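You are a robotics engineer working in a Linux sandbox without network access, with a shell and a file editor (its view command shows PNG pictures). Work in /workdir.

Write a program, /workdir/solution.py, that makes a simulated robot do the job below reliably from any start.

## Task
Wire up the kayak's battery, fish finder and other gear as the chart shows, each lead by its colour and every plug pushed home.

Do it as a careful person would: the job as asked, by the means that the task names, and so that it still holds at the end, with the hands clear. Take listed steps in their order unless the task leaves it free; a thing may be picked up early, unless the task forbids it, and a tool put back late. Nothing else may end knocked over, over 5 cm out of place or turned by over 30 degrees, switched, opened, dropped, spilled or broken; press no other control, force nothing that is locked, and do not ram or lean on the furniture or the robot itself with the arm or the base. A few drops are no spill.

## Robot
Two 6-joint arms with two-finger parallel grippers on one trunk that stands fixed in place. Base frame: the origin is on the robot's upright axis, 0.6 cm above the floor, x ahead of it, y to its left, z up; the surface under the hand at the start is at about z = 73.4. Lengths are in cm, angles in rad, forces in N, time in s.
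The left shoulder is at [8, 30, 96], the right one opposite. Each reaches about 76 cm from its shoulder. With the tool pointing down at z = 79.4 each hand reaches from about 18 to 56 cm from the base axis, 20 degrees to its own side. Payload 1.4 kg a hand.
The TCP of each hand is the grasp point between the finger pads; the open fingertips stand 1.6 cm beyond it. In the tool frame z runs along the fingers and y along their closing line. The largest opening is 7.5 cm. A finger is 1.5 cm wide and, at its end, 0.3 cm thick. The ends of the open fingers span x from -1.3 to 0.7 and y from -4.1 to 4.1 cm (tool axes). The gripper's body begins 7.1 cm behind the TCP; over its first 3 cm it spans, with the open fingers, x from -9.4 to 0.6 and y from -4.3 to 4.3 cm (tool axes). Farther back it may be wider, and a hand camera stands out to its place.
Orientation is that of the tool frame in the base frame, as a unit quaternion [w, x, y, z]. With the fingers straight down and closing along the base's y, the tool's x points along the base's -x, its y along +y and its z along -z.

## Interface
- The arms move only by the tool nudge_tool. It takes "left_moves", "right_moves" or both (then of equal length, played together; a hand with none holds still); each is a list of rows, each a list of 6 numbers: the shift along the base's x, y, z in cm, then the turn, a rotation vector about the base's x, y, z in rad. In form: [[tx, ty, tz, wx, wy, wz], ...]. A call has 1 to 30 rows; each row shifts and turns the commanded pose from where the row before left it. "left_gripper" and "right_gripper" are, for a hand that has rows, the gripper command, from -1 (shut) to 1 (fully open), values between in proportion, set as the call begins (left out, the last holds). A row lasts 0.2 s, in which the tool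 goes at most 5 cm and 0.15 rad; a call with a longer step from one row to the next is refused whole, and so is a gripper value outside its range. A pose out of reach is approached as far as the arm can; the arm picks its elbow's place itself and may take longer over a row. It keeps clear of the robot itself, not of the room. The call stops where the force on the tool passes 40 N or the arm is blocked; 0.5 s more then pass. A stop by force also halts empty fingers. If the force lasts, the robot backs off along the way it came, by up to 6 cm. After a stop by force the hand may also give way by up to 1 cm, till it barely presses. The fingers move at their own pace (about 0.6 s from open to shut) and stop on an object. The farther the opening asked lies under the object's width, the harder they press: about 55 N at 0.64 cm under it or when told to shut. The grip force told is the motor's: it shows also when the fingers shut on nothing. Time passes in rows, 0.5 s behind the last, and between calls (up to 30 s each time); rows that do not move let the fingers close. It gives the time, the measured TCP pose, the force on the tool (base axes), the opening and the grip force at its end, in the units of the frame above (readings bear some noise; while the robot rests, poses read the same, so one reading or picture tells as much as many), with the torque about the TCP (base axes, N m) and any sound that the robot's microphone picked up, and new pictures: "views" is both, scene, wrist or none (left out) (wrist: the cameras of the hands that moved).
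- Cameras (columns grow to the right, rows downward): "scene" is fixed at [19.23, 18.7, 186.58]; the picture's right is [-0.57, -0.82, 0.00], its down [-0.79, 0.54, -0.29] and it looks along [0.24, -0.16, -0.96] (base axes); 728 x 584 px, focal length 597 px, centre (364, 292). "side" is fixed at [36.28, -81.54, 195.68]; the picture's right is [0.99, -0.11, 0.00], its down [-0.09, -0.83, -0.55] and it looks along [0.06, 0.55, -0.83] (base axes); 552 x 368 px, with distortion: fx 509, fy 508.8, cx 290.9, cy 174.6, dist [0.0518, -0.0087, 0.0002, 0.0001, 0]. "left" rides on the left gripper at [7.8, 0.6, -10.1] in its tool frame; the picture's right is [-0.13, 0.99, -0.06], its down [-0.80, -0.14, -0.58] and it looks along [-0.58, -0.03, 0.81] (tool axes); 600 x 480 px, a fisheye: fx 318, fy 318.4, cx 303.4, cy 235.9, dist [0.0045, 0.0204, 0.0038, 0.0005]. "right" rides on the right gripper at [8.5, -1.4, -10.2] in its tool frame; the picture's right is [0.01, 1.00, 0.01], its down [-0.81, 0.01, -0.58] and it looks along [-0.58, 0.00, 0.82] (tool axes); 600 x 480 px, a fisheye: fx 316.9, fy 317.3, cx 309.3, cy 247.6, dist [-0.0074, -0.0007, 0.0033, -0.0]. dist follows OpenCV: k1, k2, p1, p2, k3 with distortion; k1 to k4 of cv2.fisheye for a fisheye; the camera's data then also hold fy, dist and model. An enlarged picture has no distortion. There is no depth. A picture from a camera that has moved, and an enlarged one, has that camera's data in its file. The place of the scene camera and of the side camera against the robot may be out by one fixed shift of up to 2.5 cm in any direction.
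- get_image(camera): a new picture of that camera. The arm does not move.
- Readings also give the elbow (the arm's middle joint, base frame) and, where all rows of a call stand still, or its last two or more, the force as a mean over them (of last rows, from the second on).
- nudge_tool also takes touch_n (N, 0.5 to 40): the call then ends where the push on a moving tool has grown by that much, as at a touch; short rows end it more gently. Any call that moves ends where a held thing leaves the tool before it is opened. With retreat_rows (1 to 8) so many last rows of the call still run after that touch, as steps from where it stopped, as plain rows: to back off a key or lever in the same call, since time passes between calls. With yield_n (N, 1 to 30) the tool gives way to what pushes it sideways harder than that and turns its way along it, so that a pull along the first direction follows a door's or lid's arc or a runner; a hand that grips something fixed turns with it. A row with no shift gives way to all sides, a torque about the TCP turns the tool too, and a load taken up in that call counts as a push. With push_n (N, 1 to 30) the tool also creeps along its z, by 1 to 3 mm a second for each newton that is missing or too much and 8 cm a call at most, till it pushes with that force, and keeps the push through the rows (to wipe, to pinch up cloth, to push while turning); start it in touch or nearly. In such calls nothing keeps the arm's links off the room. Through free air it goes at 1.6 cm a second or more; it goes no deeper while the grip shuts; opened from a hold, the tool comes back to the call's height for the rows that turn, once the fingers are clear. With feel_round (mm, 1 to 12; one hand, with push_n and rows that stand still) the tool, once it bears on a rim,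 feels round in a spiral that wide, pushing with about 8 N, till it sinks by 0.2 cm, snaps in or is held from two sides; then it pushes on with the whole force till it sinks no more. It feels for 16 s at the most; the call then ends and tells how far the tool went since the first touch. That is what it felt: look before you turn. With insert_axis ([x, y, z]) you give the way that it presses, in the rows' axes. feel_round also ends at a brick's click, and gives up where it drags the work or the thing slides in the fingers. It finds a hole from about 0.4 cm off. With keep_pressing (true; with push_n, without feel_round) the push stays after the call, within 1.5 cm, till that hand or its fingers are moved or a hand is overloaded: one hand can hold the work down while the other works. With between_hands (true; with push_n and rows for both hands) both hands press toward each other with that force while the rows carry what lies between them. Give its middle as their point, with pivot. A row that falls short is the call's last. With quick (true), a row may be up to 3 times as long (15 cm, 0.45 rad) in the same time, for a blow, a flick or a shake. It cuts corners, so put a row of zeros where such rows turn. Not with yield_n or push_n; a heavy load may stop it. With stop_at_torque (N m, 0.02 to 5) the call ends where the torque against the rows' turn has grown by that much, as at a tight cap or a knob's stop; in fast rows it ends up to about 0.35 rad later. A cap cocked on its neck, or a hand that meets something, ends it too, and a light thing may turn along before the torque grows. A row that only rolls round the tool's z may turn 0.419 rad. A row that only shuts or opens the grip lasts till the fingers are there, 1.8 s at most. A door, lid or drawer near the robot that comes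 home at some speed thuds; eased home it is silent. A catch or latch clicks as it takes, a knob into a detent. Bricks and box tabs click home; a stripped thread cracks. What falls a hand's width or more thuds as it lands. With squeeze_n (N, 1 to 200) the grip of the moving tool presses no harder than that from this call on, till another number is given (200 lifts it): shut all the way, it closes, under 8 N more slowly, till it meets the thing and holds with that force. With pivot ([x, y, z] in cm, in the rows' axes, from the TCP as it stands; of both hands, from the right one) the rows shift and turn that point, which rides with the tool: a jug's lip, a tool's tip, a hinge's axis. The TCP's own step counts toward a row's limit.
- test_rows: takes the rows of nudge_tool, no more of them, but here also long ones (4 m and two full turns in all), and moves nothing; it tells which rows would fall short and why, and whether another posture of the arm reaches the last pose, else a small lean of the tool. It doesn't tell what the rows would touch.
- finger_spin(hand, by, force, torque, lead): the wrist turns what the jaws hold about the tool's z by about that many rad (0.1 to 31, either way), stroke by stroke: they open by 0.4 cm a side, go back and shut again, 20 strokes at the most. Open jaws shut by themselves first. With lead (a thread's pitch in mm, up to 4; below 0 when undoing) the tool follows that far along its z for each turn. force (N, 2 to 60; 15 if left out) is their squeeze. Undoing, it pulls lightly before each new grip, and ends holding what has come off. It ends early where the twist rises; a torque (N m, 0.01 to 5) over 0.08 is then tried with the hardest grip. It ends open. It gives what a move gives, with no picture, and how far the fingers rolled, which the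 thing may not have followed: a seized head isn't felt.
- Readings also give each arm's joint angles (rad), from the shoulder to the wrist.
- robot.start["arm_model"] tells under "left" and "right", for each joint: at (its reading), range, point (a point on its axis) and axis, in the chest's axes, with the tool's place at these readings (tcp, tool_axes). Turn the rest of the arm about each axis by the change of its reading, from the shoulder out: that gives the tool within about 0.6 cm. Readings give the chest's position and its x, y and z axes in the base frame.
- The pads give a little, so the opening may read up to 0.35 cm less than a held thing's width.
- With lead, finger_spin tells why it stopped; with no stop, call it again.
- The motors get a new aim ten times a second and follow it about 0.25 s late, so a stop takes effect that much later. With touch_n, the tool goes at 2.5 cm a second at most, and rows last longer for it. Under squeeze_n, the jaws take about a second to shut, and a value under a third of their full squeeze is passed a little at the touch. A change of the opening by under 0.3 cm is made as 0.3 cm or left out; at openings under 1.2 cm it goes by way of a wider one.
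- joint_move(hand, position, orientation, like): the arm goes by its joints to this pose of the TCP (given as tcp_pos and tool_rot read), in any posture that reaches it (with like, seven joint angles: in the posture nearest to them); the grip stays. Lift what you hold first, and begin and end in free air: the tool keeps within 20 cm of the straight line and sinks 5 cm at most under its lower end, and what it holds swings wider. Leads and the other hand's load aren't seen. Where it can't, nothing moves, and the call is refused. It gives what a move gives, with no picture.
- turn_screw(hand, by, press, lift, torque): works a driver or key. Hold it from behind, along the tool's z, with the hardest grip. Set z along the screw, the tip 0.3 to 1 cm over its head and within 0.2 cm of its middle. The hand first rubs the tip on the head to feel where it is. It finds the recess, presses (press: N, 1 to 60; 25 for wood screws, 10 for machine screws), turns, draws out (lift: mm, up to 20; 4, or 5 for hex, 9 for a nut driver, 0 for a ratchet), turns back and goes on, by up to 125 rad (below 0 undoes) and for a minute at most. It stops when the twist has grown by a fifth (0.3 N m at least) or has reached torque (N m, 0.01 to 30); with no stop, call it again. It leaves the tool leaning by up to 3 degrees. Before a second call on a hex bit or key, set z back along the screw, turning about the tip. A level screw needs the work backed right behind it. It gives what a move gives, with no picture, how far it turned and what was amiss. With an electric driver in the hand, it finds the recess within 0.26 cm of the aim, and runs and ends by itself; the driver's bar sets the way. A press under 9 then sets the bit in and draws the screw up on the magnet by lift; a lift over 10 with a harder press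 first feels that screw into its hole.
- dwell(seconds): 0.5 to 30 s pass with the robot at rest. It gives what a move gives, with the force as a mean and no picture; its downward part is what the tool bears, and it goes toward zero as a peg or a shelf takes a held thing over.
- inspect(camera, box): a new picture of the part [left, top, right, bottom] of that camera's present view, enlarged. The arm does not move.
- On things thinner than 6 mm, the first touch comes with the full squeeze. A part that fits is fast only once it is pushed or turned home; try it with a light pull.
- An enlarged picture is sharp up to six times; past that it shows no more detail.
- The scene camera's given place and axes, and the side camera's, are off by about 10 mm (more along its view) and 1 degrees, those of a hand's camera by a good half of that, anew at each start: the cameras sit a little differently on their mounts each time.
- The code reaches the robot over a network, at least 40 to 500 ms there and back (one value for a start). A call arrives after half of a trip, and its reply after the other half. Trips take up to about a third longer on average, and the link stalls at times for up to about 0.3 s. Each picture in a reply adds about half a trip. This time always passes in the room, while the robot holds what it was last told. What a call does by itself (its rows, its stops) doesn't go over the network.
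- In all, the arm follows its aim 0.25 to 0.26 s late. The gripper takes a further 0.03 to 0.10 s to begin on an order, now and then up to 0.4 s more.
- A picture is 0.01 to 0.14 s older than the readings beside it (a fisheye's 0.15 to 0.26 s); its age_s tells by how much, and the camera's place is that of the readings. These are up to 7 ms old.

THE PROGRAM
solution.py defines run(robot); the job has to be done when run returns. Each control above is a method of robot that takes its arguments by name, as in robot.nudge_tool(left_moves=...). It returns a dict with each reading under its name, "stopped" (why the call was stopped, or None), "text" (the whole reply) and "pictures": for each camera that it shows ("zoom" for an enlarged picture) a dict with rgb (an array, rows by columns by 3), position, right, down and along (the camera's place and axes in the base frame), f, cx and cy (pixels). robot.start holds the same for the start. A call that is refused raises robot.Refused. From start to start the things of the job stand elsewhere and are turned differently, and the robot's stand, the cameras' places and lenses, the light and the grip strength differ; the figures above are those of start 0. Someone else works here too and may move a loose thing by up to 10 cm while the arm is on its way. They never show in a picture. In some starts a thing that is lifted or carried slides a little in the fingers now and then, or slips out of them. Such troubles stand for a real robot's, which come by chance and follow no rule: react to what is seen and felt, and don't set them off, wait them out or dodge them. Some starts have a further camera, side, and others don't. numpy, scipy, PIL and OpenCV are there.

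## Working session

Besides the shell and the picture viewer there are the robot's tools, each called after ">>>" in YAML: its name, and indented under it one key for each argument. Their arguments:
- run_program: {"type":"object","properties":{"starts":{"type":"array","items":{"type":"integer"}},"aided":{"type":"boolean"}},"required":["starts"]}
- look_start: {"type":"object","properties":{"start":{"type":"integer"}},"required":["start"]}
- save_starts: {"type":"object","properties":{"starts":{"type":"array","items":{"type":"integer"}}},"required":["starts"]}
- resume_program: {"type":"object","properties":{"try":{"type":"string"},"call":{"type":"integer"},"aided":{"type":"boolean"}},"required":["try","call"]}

Start 0 reads:
clock: 0.0
left_tcp_pos: [39.79, 29.99, 88.59]
left_tool_rot: [0.004, 0.005, 1.0, 0.004]
left_force: [-0.7, 0.3, -1.2]
left_torque: [0.0, -0.04, 0.0]
left_grip_width: 7.5
left_grip_force: 0.0
left_joint angles: [0.005, 0.461, 0.0, 1.63, 1.04, 1.58, -0.005]
left_elbow: [19.7, 29.9, 119.59]
right_tcp_pos: [39.62, -30.26, 88.44]
right_tool_rot: [0.002, 0.0, 1.0, -0.002]
right_force: [0.1, 0.2, 0.1]
right_torque: [-0.02, 0.01, -0.01]
right_grip_width: 7.5
right_grip_force: 0.1
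right_joint angles: [-0.005, 0.463, 0.0, 1.635, 1.04, 1.574, -0.005]
right_elbow: [19.81, -30.08, 119.6]
chest position: [0.0, -0.01, 96.0]
chest axes: [[1.0, 0.0, 0.0], [0.0, 1.0, 0.0], [0.0, 0.0, 1.0]]
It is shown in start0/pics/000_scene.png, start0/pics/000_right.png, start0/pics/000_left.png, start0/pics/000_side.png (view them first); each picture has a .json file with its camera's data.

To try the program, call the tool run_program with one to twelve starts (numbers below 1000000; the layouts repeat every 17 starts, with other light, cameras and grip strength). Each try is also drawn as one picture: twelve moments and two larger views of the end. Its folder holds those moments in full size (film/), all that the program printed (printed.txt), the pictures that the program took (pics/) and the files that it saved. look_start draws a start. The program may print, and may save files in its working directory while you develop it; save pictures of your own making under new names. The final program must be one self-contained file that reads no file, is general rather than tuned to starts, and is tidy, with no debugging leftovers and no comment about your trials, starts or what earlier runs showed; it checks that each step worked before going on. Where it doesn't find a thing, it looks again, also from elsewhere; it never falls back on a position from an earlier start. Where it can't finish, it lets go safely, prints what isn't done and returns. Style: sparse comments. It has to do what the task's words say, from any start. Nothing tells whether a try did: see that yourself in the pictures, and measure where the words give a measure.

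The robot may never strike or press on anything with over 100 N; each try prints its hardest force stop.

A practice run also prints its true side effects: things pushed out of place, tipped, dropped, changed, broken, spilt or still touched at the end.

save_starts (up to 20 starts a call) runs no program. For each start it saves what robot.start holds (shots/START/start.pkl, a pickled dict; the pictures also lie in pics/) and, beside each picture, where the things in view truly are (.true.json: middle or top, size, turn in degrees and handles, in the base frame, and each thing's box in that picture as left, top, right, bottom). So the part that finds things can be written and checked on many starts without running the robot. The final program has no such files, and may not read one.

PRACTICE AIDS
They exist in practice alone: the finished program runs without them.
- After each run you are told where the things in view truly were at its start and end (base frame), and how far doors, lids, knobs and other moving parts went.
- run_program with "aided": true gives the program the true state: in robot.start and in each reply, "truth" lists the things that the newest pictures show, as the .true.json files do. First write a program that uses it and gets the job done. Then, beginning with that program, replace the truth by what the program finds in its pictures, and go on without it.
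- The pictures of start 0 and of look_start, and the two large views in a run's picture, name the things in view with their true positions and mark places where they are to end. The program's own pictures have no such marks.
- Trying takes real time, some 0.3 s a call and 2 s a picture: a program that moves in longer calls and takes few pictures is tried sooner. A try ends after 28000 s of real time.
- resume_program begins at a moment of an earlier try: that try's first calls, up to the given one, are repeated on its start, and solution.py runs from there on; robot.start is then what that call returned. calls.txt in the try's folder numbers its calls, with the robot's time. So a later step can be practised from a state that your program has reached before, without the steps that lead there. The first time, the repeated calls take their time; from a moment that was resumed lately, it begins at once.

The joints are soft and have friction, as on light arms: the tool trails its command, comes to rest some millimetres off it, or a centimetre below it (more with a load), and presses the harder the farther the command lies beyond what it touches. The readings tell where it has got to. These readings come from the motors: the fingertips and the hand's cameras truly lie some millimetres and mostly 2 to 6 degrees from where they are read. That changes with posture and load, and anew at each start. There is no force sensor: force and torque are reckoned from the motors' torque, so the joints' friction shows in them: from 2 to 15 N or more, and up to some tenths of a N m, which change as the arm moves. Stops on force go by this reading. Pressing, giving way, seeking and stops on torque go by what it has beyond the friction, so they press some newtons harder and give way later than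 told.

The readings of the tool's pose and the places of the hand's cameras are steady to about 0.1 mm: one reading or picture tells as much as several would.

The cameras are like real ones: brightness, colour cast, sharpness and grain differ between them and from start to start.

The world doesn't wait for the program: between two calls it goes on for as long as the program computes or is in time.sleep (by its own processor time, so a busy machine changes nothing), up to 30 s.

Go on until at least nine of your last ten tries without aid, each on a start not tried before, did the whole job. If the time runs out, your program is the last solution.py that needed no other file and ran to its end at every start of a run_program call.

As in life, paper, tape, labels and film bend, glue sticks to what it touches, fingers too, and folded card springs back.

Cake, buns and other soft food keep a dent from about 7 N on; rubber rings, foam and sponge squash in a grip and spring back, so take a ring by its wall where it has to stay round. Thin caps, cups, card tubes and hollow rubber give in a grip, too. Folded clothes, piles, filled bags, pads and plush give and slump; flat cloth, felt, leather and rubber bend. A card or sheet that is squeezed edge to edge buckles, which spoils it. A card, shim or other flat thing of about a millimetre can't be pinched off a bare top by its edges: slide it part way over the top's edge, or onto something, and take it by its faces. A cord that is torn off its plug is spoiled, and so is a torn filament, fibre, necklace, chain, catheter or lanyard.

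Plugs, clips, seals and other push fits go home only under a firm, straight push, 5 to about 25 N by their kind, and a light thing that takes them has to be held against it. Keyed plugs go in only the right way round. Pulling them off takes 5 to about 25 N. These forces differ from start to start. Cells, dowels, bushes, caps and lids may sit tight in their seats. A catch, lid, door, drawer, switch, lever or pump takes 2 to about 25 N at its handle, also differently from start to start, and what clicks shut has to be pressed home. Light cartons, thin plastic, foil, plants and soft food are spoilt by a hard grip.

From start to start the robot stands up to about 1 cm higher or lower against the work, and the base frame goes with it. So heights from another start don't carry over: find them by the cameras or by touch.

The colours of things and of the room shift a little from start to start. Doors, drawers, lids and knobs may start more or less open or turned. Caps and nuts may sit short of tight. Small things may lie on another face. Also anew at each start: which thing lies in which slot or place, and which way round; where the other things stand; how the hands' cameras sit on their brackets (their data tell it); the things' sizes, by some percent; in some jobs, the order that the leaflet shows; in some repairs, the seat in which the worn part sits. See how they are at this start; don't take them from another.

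```bash
cd /workdir; ls -laR . | head -50; cat start0/pics/*.json; nproc; free -g; python3 -c "import cv2,scipy,numpy;print(cv2.__version__,scipy.__version__,numpy.__version__)"
```

```text
.:
total 16
drwxr-xr-x  4 agent agent 4096 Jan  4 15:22 .
drwxr-xr-x 22 root  root  4096 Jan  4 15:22 ..
drwxr-xr-x  2 agent agent 4096 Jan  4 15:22 pics
drwxr-xr-x  3 agent agent 4096 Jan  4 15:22 start0

./pics:
total 8
drwxr-xr-x 2 agent agent 4096 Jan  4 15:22 .
drwxr-xr-x 4 agent agent 4096 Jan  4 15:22 ..

./start0:
total 12
drwxr-xr-x 3 agent agent 4096 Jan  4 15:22 .
drwxr-xr-x 4 agent agent 4096 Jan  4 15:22 ..
drwxr-xr-x 2 agent agent 4096 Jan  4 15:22 pics

./start0/pics:
total 1924
drwxr-xr-x 2 agent agent   4096 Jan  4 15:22 .
drwxr-xr-x 3 agent agent   4096 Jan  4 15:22 ..
-rw-r--r-- 1 agent agent    270 Jan  1  1970 000_left.json
-rw-r--r-- 1 agent agent 451467 Jan  1  1970 000_left.png
-rw-r--r-- 1 agent agent    272 Jan  1  1970 000_right.json
-rw-r--r-- 1 agent agent 456013 Jan  1  1970 000_right.png
-rw-r--r-- 1 agent agent    196 Jan  1  1970 000_scene.json
-rw-r--r-- 1 agent agent 710312 Jan  1  1970 000_scene.png
-rw-r--r-- 1 agent agent    274 Jan  1  1970 000_side.json
-rw-r--r-- 1 agent agent 315877 Jan  1  1970 000_side.png
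{"position": [31.91, 30.55, 98.69], "right": [0.1419, 0.9875, 0.0694], "down": [0.7963, -0.1555, 0.5846], "along": [0.588, -0.0278, -0.8084], "f": 318.0, "cx": 303.4, "cy": 235.9, "fy": 318.4, "dist": [0.0045, 0.0204, 0.0038, 0.0005], "model": "fisheye", "age_s": 0.195}{"position": [31.13, -31.48, 98.64], "right": [-0.0091, 0.9999, -0.0107], "down": [0.8131, 0.0136, 0.5819], "along": [0.582, -0.0034, -0.8132], "f": 316.9, "cx": 309.3, "cy": 247.6, "fy": 317.3, "dist": [-0.0074, -0.0007, 0.0033, -0.0], "model": "fisheye", "age_s": 0.212}{"position": [19.23, 18.7, 186.58], "right": [-0.5671, -0.8237, 0.0], "down": [-0.7888, 0.5431, -0.2879], "along": [0.2371, -0.1633, -0.9577], "f": 597.3, "cx": 364.0, "cy": 292.0, "age_s": 0.045}{"position": [36.28, -81.54, 195.68], "right": [0.9937, -0.1122, 0.0], "down": [-0.0934, -0.8272, -0.5541], "along": [0.0622, 0.5506, -0.8324], "f": 509.0, "cx": 290.9, "cy": 174.6, "fy": 508.8, "dist": [0.0518, -0.0087, 0.0002, 0.0001, 0], "model": "radial", "age_s": 0.05}2
               total        used        free      shared  buff/cache   available
Mem:               3           0           3           0           0           3
Swap:              0           0           0
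4.12.0 1.16.1 2.3.5
```

View /workdir/start0/pics/000_scene.png

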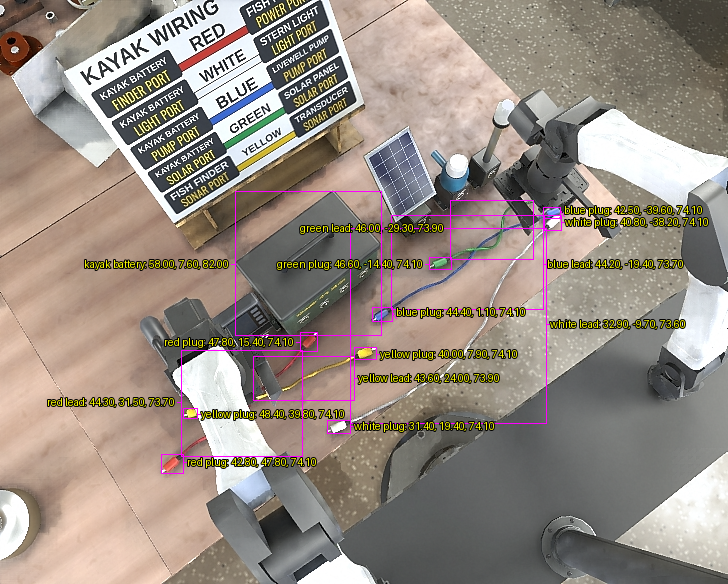

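View /workdir/start0/pics/000_right.png

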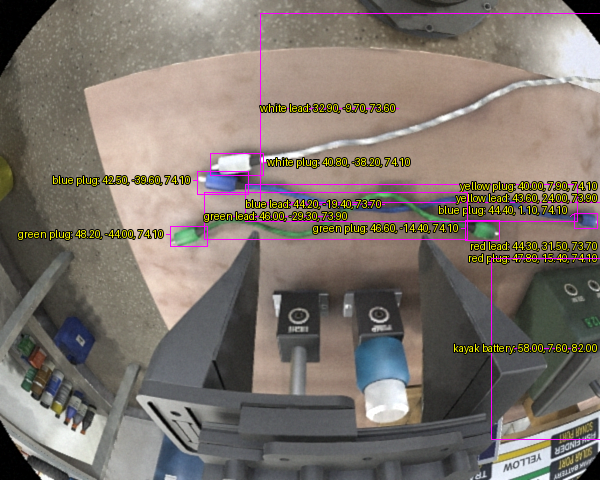

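View /workdir/start0/pics/000_left.png

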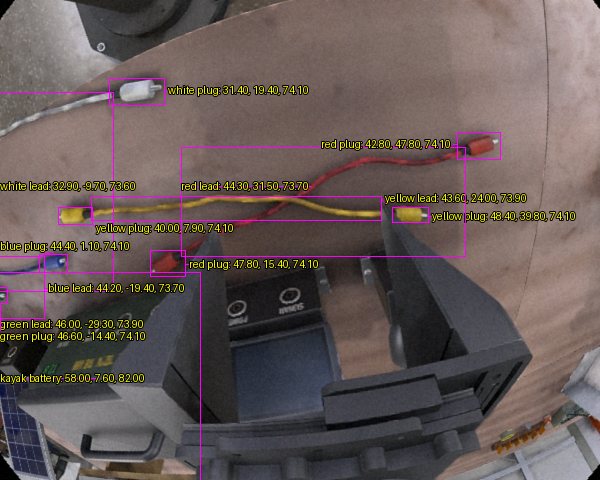

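View /workdir/start0/pics/000_side.png

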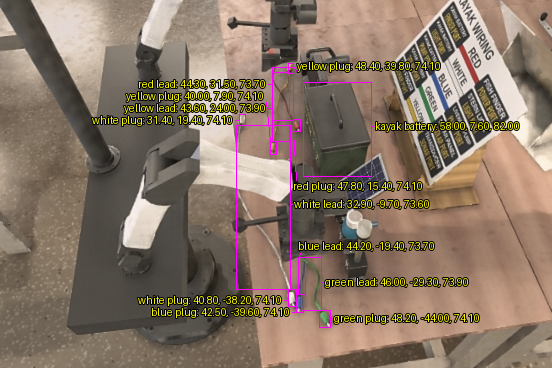

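>>> save_starts:
  starts: [0,1,2,3,4,5,6,7,8,9,10,11,12,13,14,15,16]

```text
shots/0: start.pkl, pics/000_scene.true.json, pics/000_right.true.json, pics/000_left.true.json, pics/000_side.true.json
shots/1: start.pkl, pics/000_scene.true.json, pics/000_right.true.json, pics/000_left.true.json, pics/000_side.true.json
shots/2: start.pkl, pics/000_scene.true.json, pics/000_right.true.json, pics/000_left.true.json, pics/000_side.true.json
shots/3: start.pkl, pics/000_scene.true.json, pics/000_right.true.json, pics/000_left.true.json, pics/000_side.true.json
shots/4: start.pkl, pics/000_scene.true.json, pics/000_right.true.json, pics/000_left.true.json, pics/000_side.true.json
shots/5: start.pkl, pics/000_scene.true.json, pics/000_right.true.json, pics/000_left.true.json, pics/000_side.true.json
shots/6: start.pkl, pics/000_scene.true.json, pics/000_right.true.json, pics/000_left.true.json, pics/000_side.true.json
shots/7: start.pkl, pics/000_scene.true.json, pics/000_right.true.json, pics/000_left.true.json, pics/000_side.true.json
shots/8: start.pkl, pics/000_scene.true.json, pics/000_right.true.json, pics/000_left.true.json, pics/000_side.true.json
shots/9: start.pkl, pics/000_scene.true.json, pics/000_right.true.json, pics/000_left.true.json, pics/000_side.true.json
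shots/10: start.pkl, pics/000_scene.true.json, pics/000_right.true.json, pics/000_left.true.json, pics/000_side.true.json
shots/11: start.pkl, pics/000_scene.true.json, pics/000_right.true.json, pics/000_left.true.json, pics/000_side.true.json
shots/12: start.pkl, pics/000_scene.true.json, pics/000_right.true.json, pics/000_left.true.json, pics/000_side.true.json
shots/13: start.pkl, pics/000_scene.true.json, pics/000_right.true.json, pics/000_left.true.json, pics/000_side.true.json
shots/14: start.pkl, pics/000_scene.true.json, pics/000_right.true.json, pics/000_left.true.json, pics/000_side.true.json
shots/15: start.pkl, pics/000_scene.true.json, pics/000_right.true.json, pics/000_left.true.json, pics/000_side.true.json
shots/16: start.pkl, pics/000_scene.true.json, pics/000_right.true.json, pics/000_left.true.json, pics/000_side.true.json
```

```bash
cd /workdir; ls -la shots/0 shots/0/pics; cat shots/0/pics/000_scene.true.json; python3 -c "
import pickle
s=pickle.load(open('shots/0/start.pkl','rb'))
for k,v in s.items():
    if k=='pictures':
        for c,p in v.items(): print(c,{a:(b.shape if a=='rgb' else b) for a,b in p.items()})
    else: print(k,v)
"; pip list 2>/dev/null; fc-list | head -30
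```

```text
shots/0:
total 3548
drwxr-xr-x  3 agent agent    4096 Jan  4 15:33 .
drwxr-xr-x 19 agent agent    4096 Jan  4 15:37 ..
drwxr-xr-x  2 agent agent    4096 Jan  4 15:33 pics
-rw-r--r--  1 agent agent 3618187 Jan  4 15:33 start.pkl

shots/0/pics:
total 1908
drwxr-xr-x 2 agent agent   4096 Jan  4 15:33 .
drwxr-xr-x 3 agent agent   4096 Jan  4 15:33 ..
-rw-r--r-- 1 agent agent    270 Jan  1  1970 000_left.json
-rw-r--r-- 1 agent agent 459767 Jan  1  1970 000_left.png
-rw-r--r-- 1 agent agent   2674 Jan  1  1970 000_left.true.json
-rw-r--r-- 1 agent agent    272 Jan  1  1970 000_right.json
-rw-r--r-- 1 agent agent 456689 Jan  1  1970 000_right.png
-rw-r--r-- 1 agent agent   2684 Jan  1  1970 000_right.true.json
-rw-r--r-- 1 agent agent    196 Jan  1  1970 000_scene.json
-rw-r--r-- 1 agent agent 688790 Jan  1  1970 000_scene.png
-rw-r--r-- 1 agent agent   2743 Jan  1  1970 000_scene.true.json
-rw-r--r-- 1 agent agent    274 Jan  1  1970 000_side.json
-rw-r--r-- 1 agent agent 296719 Jan  1  1970 000_side.png
-rw-r--r-- 1 agent agent   2680 Jan  1  1970 000_side.true.json
{"time_s": 0.0, "things": [{"name": "white lead", "centre": [32.9, -9.7, 73.6], "corners": [[31.0, 17.4, 74.1], [40.5, -36.2, 74.1], [40.5, -36.2, 74.1], [31.0, 17.4, 74.1]], "top_z": 74.1, "box": [350, 228, 546, 423]}, {"name": "white plug", "centre": [31.4, 19.4, 74.1], "size": [1.4, 1.4, 4.5], "yaw": -4.0, "tilt": 90, "foot_top_z": [73.4, 74.8], "box": [327, 420, 350, 433]}, {"name": "white plug", "centre": [40.8, -38.2, 74.1], "size": [1.4, 1.4, 4.5], "yaw": -11.0, "tilt": 90, "foot_top_z": [73.4, 74.8], "box": [544, 215, 561, 230]}, {"name": "blue lead", "centre": [44.2, -19.4, 73.7], "corners": [[42.9, -37.6, 74.1], [42.9, -37.6, 74.1], [44.3, -1.0, 74.1], [44.3, -1.0, 74.1]], "top_z": 74.1, "box":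 [391, 215, 543, 309]}, {"name": "blue plug", "centre": [44.4, 1.1, 74.1], "size": [1.4, 1.4, 4.5], "yaw": 11.0, "tilt": 90, "foot_top_z": [73.4, 74.8], "box": [372, 307, 392, 321]}, {"name": "blue plug", "centre": [42.5, -39.6, 74.1], "size": [1.4, 1.4, 4.5], "yaw": -156.0, "tilt": 90, "foot_top_z": [73.4, 74.8], "box": [543, 207, 560, 218]}, {"name": "yellow lead", "centre": [43.6, 24.0, 73.9], "corners": [[40.4, 9.9, 74.1], [40.4, 9.9, 74.1], [47.8, 37.8, 74.1], [47.8, 37.8, 74.1]], "top_z": 74.1, "box": [253, 356, 354, 400]}, {"name": "yellow plug", "centre": [48.4, 39.8, 74.1], "size": [1.4, 1.4, 4.5], "yaw": -112.0, "tilt": 89, "foot_top_z": [73.3, 74.8], "box": [183, 408, 197, 418]}, {"name": "yellow plug", "centre": [40.0, 7.9, 74.1], "size": [1.4, 1.4, 4.5], "yaw": -18.0, "tilt": 90, "foot_top_z": [73.4, 74.8], "box": [354, 347, 376, 359]}, {"name": "green lead", "centre": [46.0, -29.3, 73.9], "corners": [[46.2, -16.4, 74.2], [47.5, -42.1, 74.1], [47.5, -42.1, 74.1], [46.2, -16.4, 74.2]], "top_z": 74.3, "box": [450, 200, 533, 259]}, {"name": "green plug", "centre": [46.6, -14.4, 74.1], "size": [1.4, 1.4, 4.5], "yaw": -102.0, "tilt": 88, "foot_top_z": [73.3, 74.9], "box": [429, 257, 451, 269]}, {"name": "green plug", "centre": [48.2, -44.0, 74.1], "size": [1.4, 1.4, 4.5], "yaw": -109.0, "tilt": 90, "foot_top_z": [73.4, 74.8]}, {"name": "red lead", "centre": [44.3, 31.5, 73.7], "corners": [[43.0, 45.8, 74.1], [47.2, 17.4, 74.1], [47.2, 17.4, 74.1], [43.0, 45.8, 74.1]], "top_z": 74.1, "box": [181, 350, 302, 456]}, {"name": "red plug", "centre": [42.8, 47.8, 74.1], "size": [1.4, 1.4, 4.5], "yaw": -84.0, "tilt": 90, "foot_top_z": [73.4, 74.8], "box": [161, 454, 183, 473]}, {"name": "red plug", "centre": [47.8, 15.4, 74.1], "size": [1.4, 1.4, 4.5], "yaw": 6.0, "tilt":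 90, "foot_top_z": [73.4, 74.8], "box": [300, 332, 317, 351]}, {"name": "kayak battery", "centre": [58.0, 7.6, 82.0], "size": [22.2, 13.7, 17.3], "yaw": -85.0, "tilt": 0, "foot_top_z": [73.4, 90.7], "box": [235, 191, 381, 335]}]}stopped None
text clock: 0.0
left_tcp_pos: [39.79, 29.99, 88.59]
left_tool_rot: [0.004, 0.005, 1.0, 0.004]
left_force: [-0.7, 0.3, -1.2]
left_torque: [0.0, -0.04, 0.0]
left_grip_width: 7.5
left_grip_force: 0.0
left_joint angles: [0.005, 0.461, 0.0, 1.63, 1.04, 1.58, -0.005]
left_elbow: [19.7, 29.9, 119.59]
right_tcp_pos: [39.62, -30.26, 88.44]
right_tool_rot: [0.002, 0.0, 1.0, -0.002]
right_force: [0.1, 0.2, 0.1]
right_torque: [-0.02, 0.01, -0.01]
right_grip_width: 7.5
right_grip_force: 0.1
right_joint angles: [-0.005, 0.463, 0.0, 1.635, 1.04, 1.574, -0.005]
right_elbow: [19.81, -30.08, 119.6]
chest position: [0.0, -0.01, 96.0]
chest axes: [[1.0, 0.0, 0.0], [0.0, 1.0, 0.0], [0.0, 0.0, 1.0]]
clock 0.0
left_tcp_pos [39.79, 29.99, 88.59]
left_tool_rot [0.004, 0.005, 1.0, 0.004]
left_force [-0.7, 0.3, -1.2]
left_torque [0.0, -0.04, 0.0]
left_grip_width 7.5
left_grip_force 0.0
left_joint angles [0.005, 0.461, 0.0, 1.63, 1.04, 1.58, -0.005]
left_elbow [19.7, 29.9, 119.59]
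right_tcp_pos [39.62, -30.26, 88.44]
right_tool_rot [0.002, 0.0, 1.0, -0.002]
right_force [0.1, 0.2, 0.1]
right_torque [-0.02, 0.01, -0.01]
right_grip_width 7.5
right_grip_force 0.1
right_joint angles [-0.005, 0.463, 0.0, 1.635, 1.04, 1.574, -0.005]
right_elbow [19.81, -30.08, 119.6]
chest position [0.0, -0.01, 96.0]
chest axes [[1.0, 0.0, 0.0], [0.0, 1.0, 0.0], [0.0, 0.0, 1.0]]
scene {'position': array([ 19.23,  18.7 , 186.58]), 'right': array([-0.5671, -0.8237,  0.    ]), 'down': array([-0.7888,  0.5431, -0.2879]), 'along': array([ 0.2371, -0.1633, -0.9577]), 'f': 597.3, 'cx': 364.0, 'cy': 292.0, 'age_s': 0.045, 'rgb': (584, 728, 3)}
right {'position': array([ 31.13, -31.48,  98.64]), 'right': array([-0.0091,  0.9999, -0.0107]), 'down': array([0.8131, 0.0136, 0.5819]), 'along': array([ 0.582 , -0.0034, -0.8132]), 'f': 316.9, 'cx': 309.3, 'cy': 247.6, 'fy': 317.3, 'dist': array([-0.0074, -0.0007,  0.0033, -0.    ]), 'model': 'fisheye', 'age_s': 0.212, 'rgb': (480, 600, 3)}
left {'position': array([31.91, 30.55, 98.69]), 'right': array([0.1419, 0.9875, 0.0694]), 'down': array([ 0.7963, -0.1555,  0.5846]), 'along': array([ 0.588 , -0.0278, -0.8084]), 'f': 318.0, 'cx': 303.4, 'cy': 235.9, 'fy': 318.4, 'dist': array([0.0045, 0.0204, 0.0038, 0.0005]), 'model': 'fisheye', 'age_s': 0.195, 'rgb': (480, 600, 3)}
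side {'position': array([ 36.28, -81.54, 195.68]), 'right': array([ 0.9937, -0.1122,  0.    ]), 'down': array([-0.0934, -0.8272, -0.5541]), 'along': array([ 0.0622,  0.5506, -0.8324]), 'f': 509.0, 'cx': 290.9, 'cy': 174.6, 'fy': 508.8, 'dist': array([ 0.0518, -0.0087,  0.0002,  0.0001,  0.    ]), 'model': 'radial', 'age_s': 0.05, 'rgb': (368, 552, 3)}
arm_model {'left': {'at': [0.00541, 0.46059, 0.0, 1.63084, 1.04057, 1.57952, -0.00576], 'range': [[-2.58309, 3.01942], [-1.53589, 2.05949], [0.0, 0.0], [0.03491, 3.05433], [-1.53589, 1.53589], [0.03491, 3.10669], [-2.05949, 2.05949]], 'point': [[6.0, 30.0, -4.09], [8.0, 29.99, 0.0], [8.0, 29.99, 0.0], [19.74, 29.92, 23.65], [43.97, 29.79, 16.66], [47.99, 29.77, 9.3], [44.08, 29.83, 5.73]], 'axis': [[0.0, 0.0, -1.0], [0.0054, 1.0, 0.0], [0.0, 0.0, 0.0], [0.0054, 1.0, 0.0], [0.0054, 1.0, 0.0], [0.9999, -0.0054, 0.0094], [-0.0094, -0.0086, 0.9999]], 'slides': [False, False, False, False, False, False, False], 'tcp': [39.8, 29.99, -7.41], 'tool_axes': [[-0.9999, 0.0111, -0.0093], [0.011, 0.9999, 0.0087], [0.0094, 0.0086, -0.9999]]}, 'right': {'at': [-0.00559, 0.46216, 0.0, 1.63555, 1.04091, 1.57359, -0.00559], 'range': [[-2.58309, 3.01942], [-1.53589, 2.05949], [0.0, 0.0], [0.03491, 3.05433], [-1.53589, 1.53589], [0.03491, 3.10669], [-2.05949, 2.05949]], 'point': [[6.0, -30.0, -4.09], [8.0, -30.01, 0.0], [8.0, -30.01, 0.0], [19.77, -30.07, 23.63], [43.97, -30.21, 16.5], [47.94, -30.23, 9.11], [44.0, -30.22, 5.57]], 'axis': [[0.0, 0.0, 1.0], [0.0056, 1.0, 0.0], [0.0, 0.0, 0.0], [0.0056, 1.0, 0.0], [0.0056, 1.0, 0.0], [-1.0, 0.0056, -0.003], [0.003, -0.0028, -1.0]], 'slides': [False, False, False, False, False, False, False], 'tcp': [39.64, -30.26, -7.55], 'tool_axes': [[-1.0, -0.0001, -0.003], [-0.0001, 1.0, -0.0028], [0.003, -0.0028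, -1.0]]}}bash: fc-list: command not found
```

```bash
cd /workdir; mkdir -p tmp; cat > mont.py <<'E'
import sys,cv2,numpy as np
def mont(ims,cols,out,size=None):
    ims=[cv2.imread(i) if isinstance(i,str) else i for i in ims]
    if size: ims=[cv2.resize(i,size,interpolation=cv2.INTER_AREA if size[0]<i.shape[1] else cv2.INTER_CUBIC) for i in ims]
    h=max(i.shape[0] for i in ims);w=max(i.shape[1] for i in ims)
    rows=(len(ims)+cols-1)//cols
    M=np.zeros((rows*h,cols*w,3),np.uint8)
    for k,i in enumerate(ims):
        if i.ndim==2: i=np.dstack([i]*3)
        M[k//cols*h:k//cols*h+i.shape[0],k%cols*w:k%cols*w+i.shape[1]]=i
    cv2.imwrite(out,M)
if __name__=='__main__':
    mont(sys.argv[3:],int(sys.argv[2]),sys.argv[1])
E
python3 mont.py tmp/a.jpg 3 shots/{1,2,3,4,5,6}/pics/000_scene.png;python3 mont.py tmp/b.jpg 3 shots/{7,8,9,10,11,12}/pics/000_scene.png; python3 mont.py tmp/c.jpg 3 shots/{13,14,15,16,0}/pics/000_scene.png
```

```text
(no output)
```

View /workdir/tmp/a.jpg

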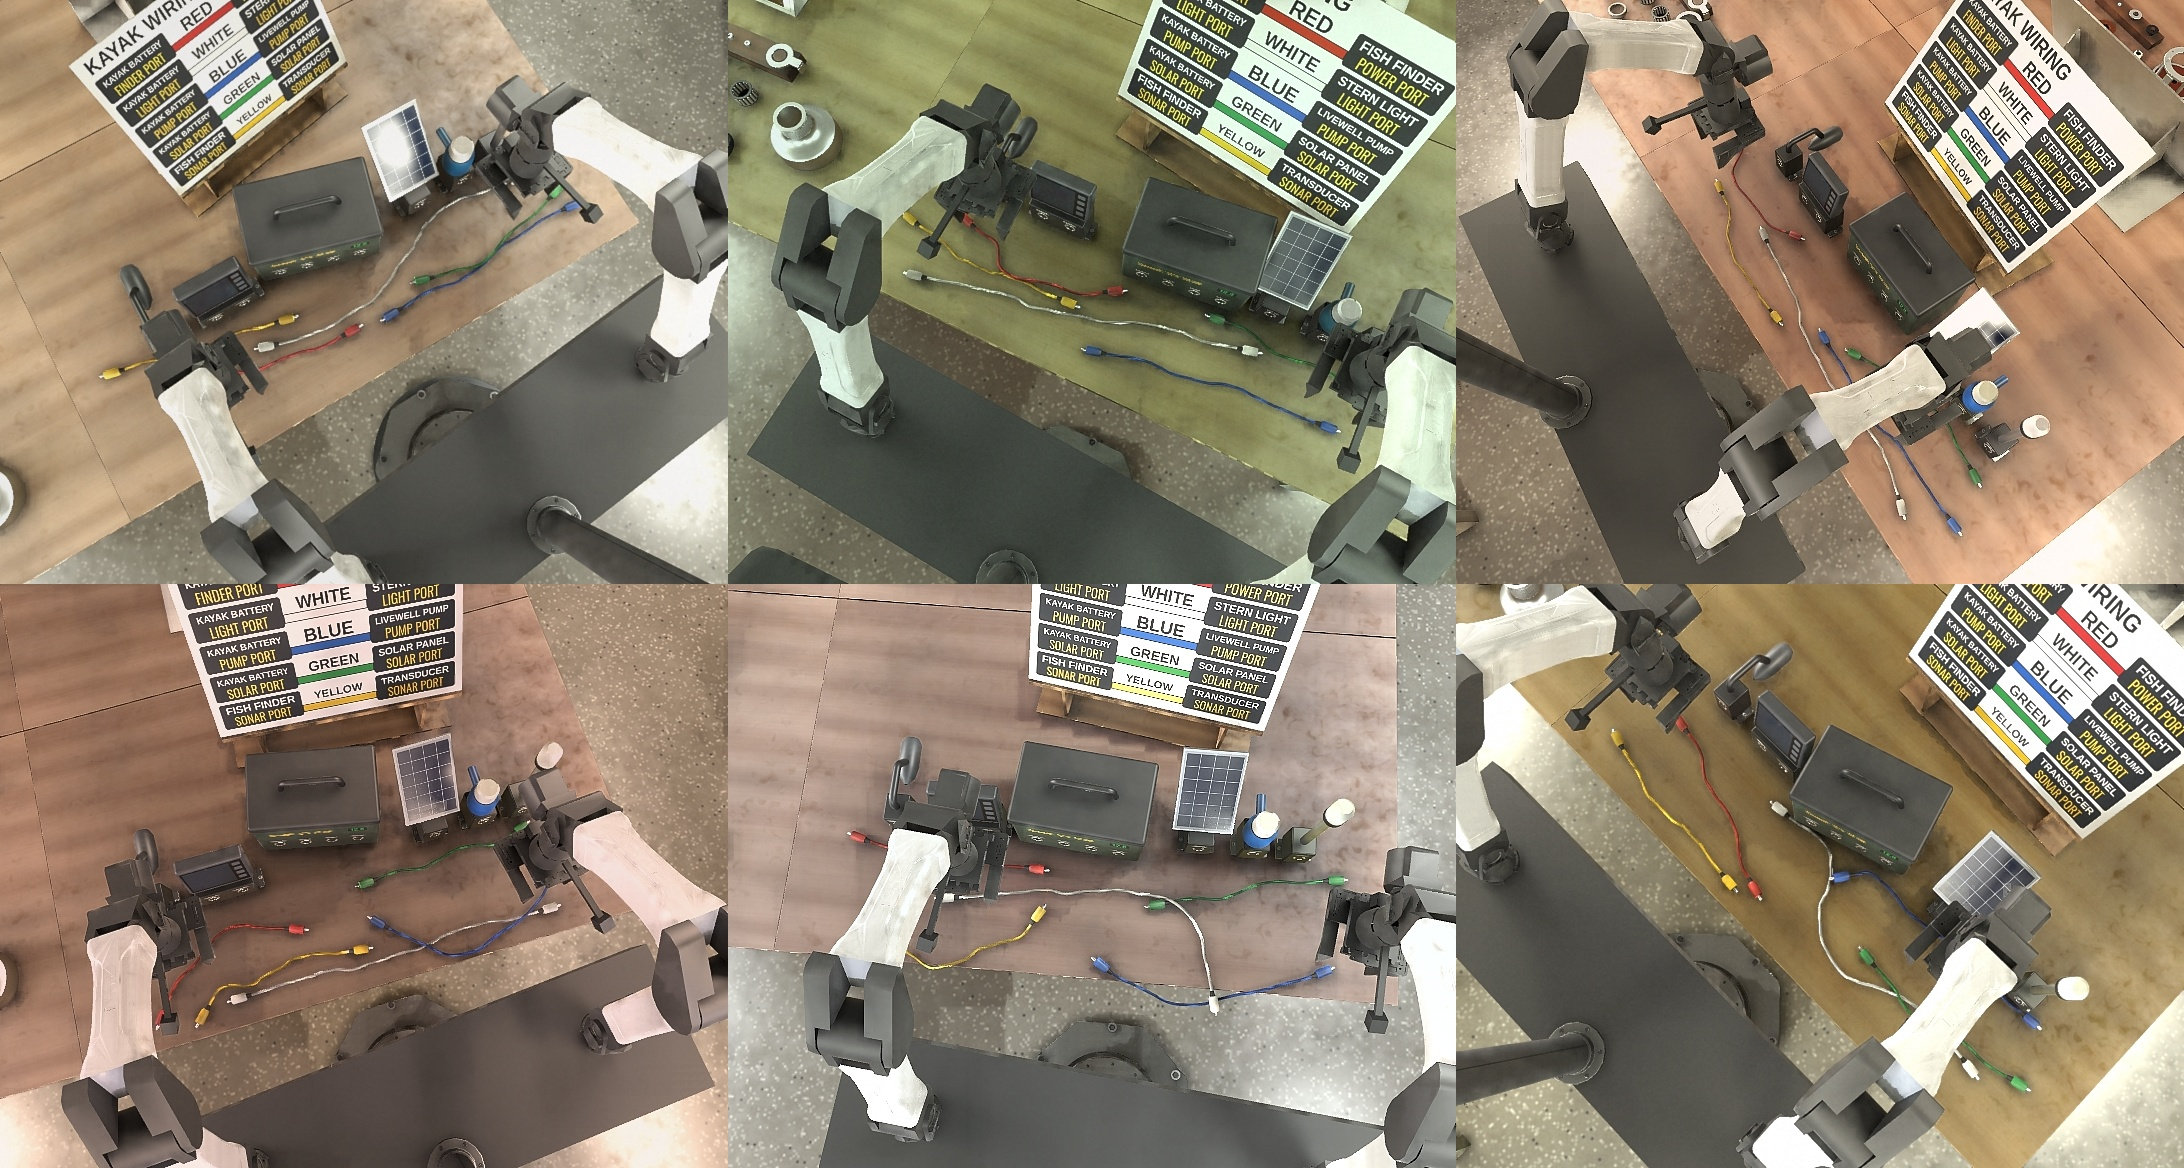

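View /workdir/tmp/b.jpg

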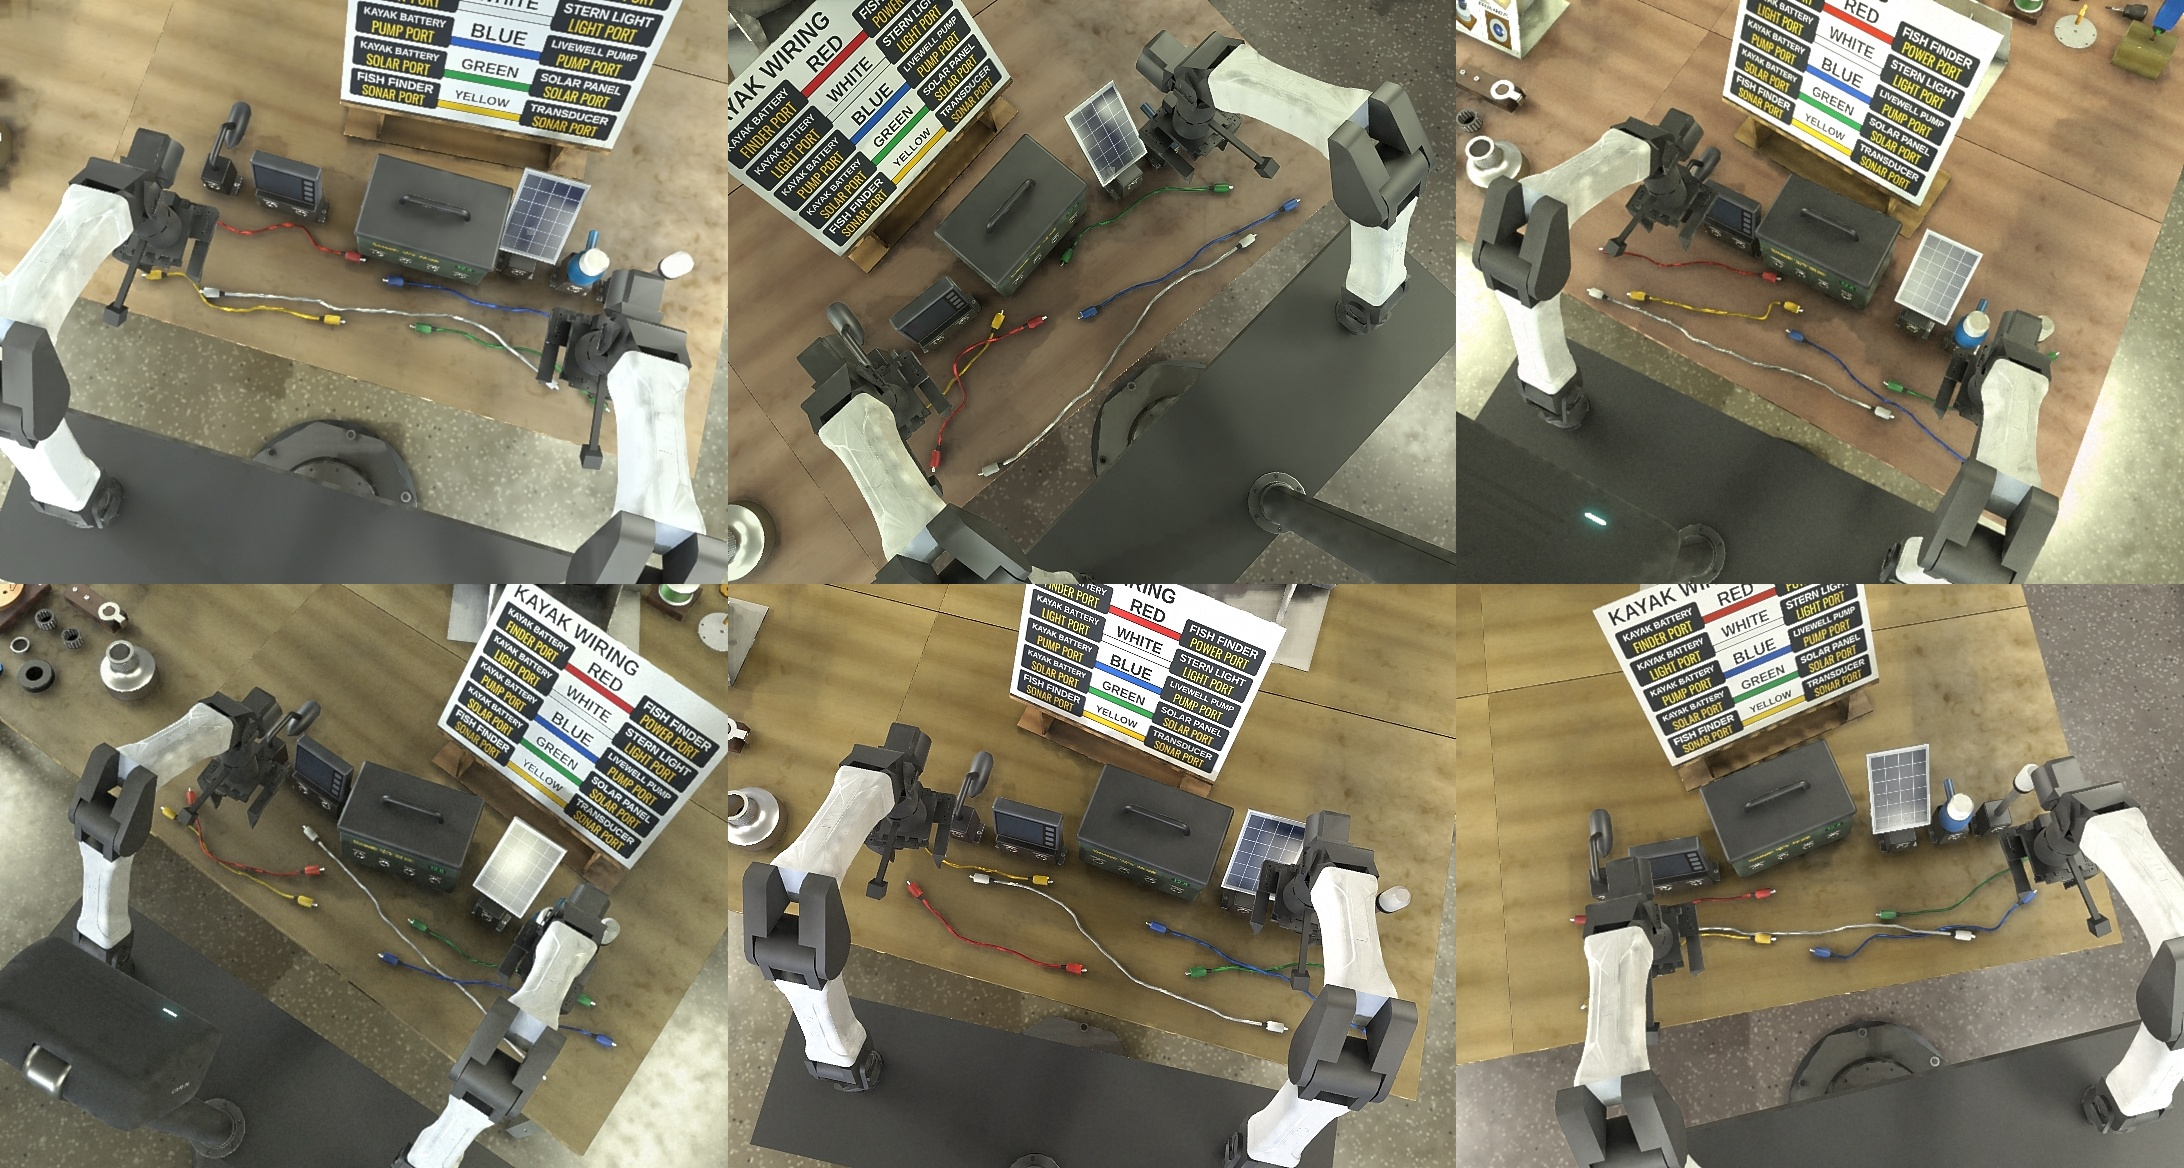

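View /workdir/tmp/c.jpg

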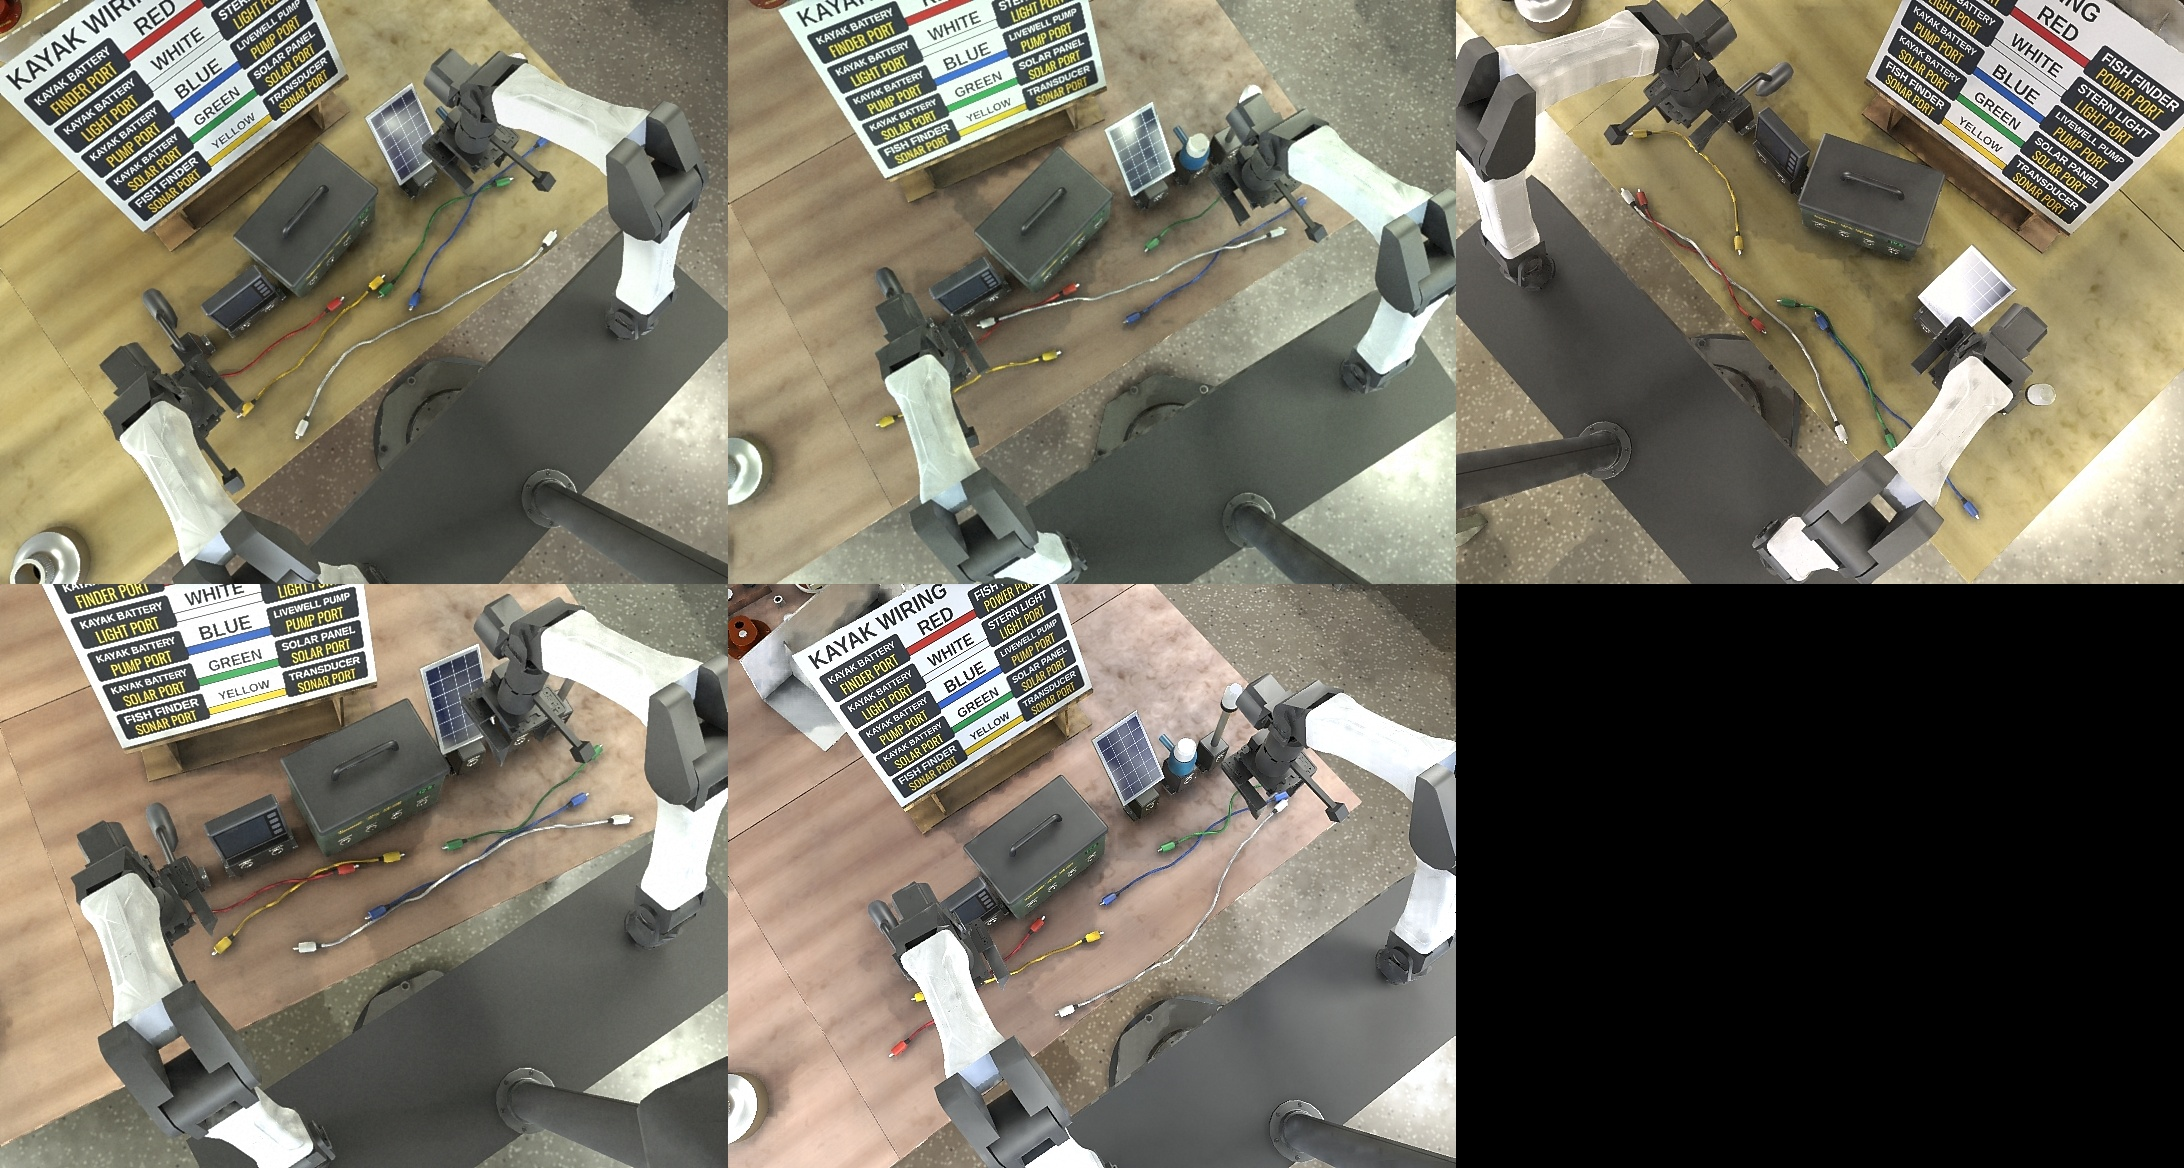

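```bash
cd /workdir; cat > solution.py <<'E'
import numpy as np, pickle, os
from scipy.spatial.transform import Rotation as Rot
DOWN=np.diag([-1.,1,-1])
def q2R(q): return Rot.from_quat([q[1],q[2],q[3],q[0]]).as_matrix()
def tool(yaw,tilt): return Rot.from_euler('z',yaw,degrees=True).as_matrix()@Rot.from_euler('y',-tilt,degrees=True).as_matrix()@DOWN
def run(robot):
    print(os.getcwd(), os.listdir('.'))
    s=robot.start
    cmd={h:(np.array(s[h+'_tcp_pos']),q2R(s[h+'_tool_rot'])) for h in('left','right')}
    def go(T,**kw):
        n=1;D={}
        for h,(p,R) in T.items():
            d=np.array(p)-cmd[h][0]; w=Rot.from_matrix(R@cmd[h][1].T).as_rotvec()
            n=max(n,int(np.ceil(max(np.linalg.norm(d)/3,np.linalg.norm(w)/.12))));D[h]=np.r_[d,w]
            cmd[h]=(np.array(p,float),R)
        r=robot.nudge_tool(**{h+'_moves':[list(D[h]/n)]*n for h in T},**kw)
        print('CMD',{h:T[h][0] for h in T}); print(r['text'])
        return r
    r=robot.inspect(camera='right',box=[160,130,320,258]); print(r['text']); print({k:v for k,v in r['pictures']['zoom'].items() if k!='rgb'}, r['pictures']['zoom']['rgb'].shape)
    r=robot.inspect(camera='right',box=[260,270,420,398])
    go({'left':([36,30,90],tool(0,35)),'right':([36,-22,90],tool(0,35))},views='both')
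    robot.inspect(camera='right',box=[180,130,440,338])
    robot.inspect(camera='left',box=[180,130,440,338])
    go({'left':([36,7,90],tool(0,40))},views='wrist')
    robot.inspect(camera='left',box=[150,100,450,340])
    go({'left':([40,7,84],tool(0,35)),'right':([36,-22,92],tool(80,45))},views='both',left_gripper=-0.6)
    robot.inspect(camera='left',box=[150,100,450,340])
    robot.inspect(camera='right',box=[100,60,500,400])
    r=robot.inspect(camera='scene',box=[230,180,400,340])
    print({k:v for k,v in r['pictures']['zoom'].items() if k!='rgb'}, r['pictures']['zoom']['rgb'].shape)
    print(robot.test_rows(left_moves=[[0,-40,0,0,0,0],[0,0,0,0,0,2]]))
E
```

```text
(no output)
```

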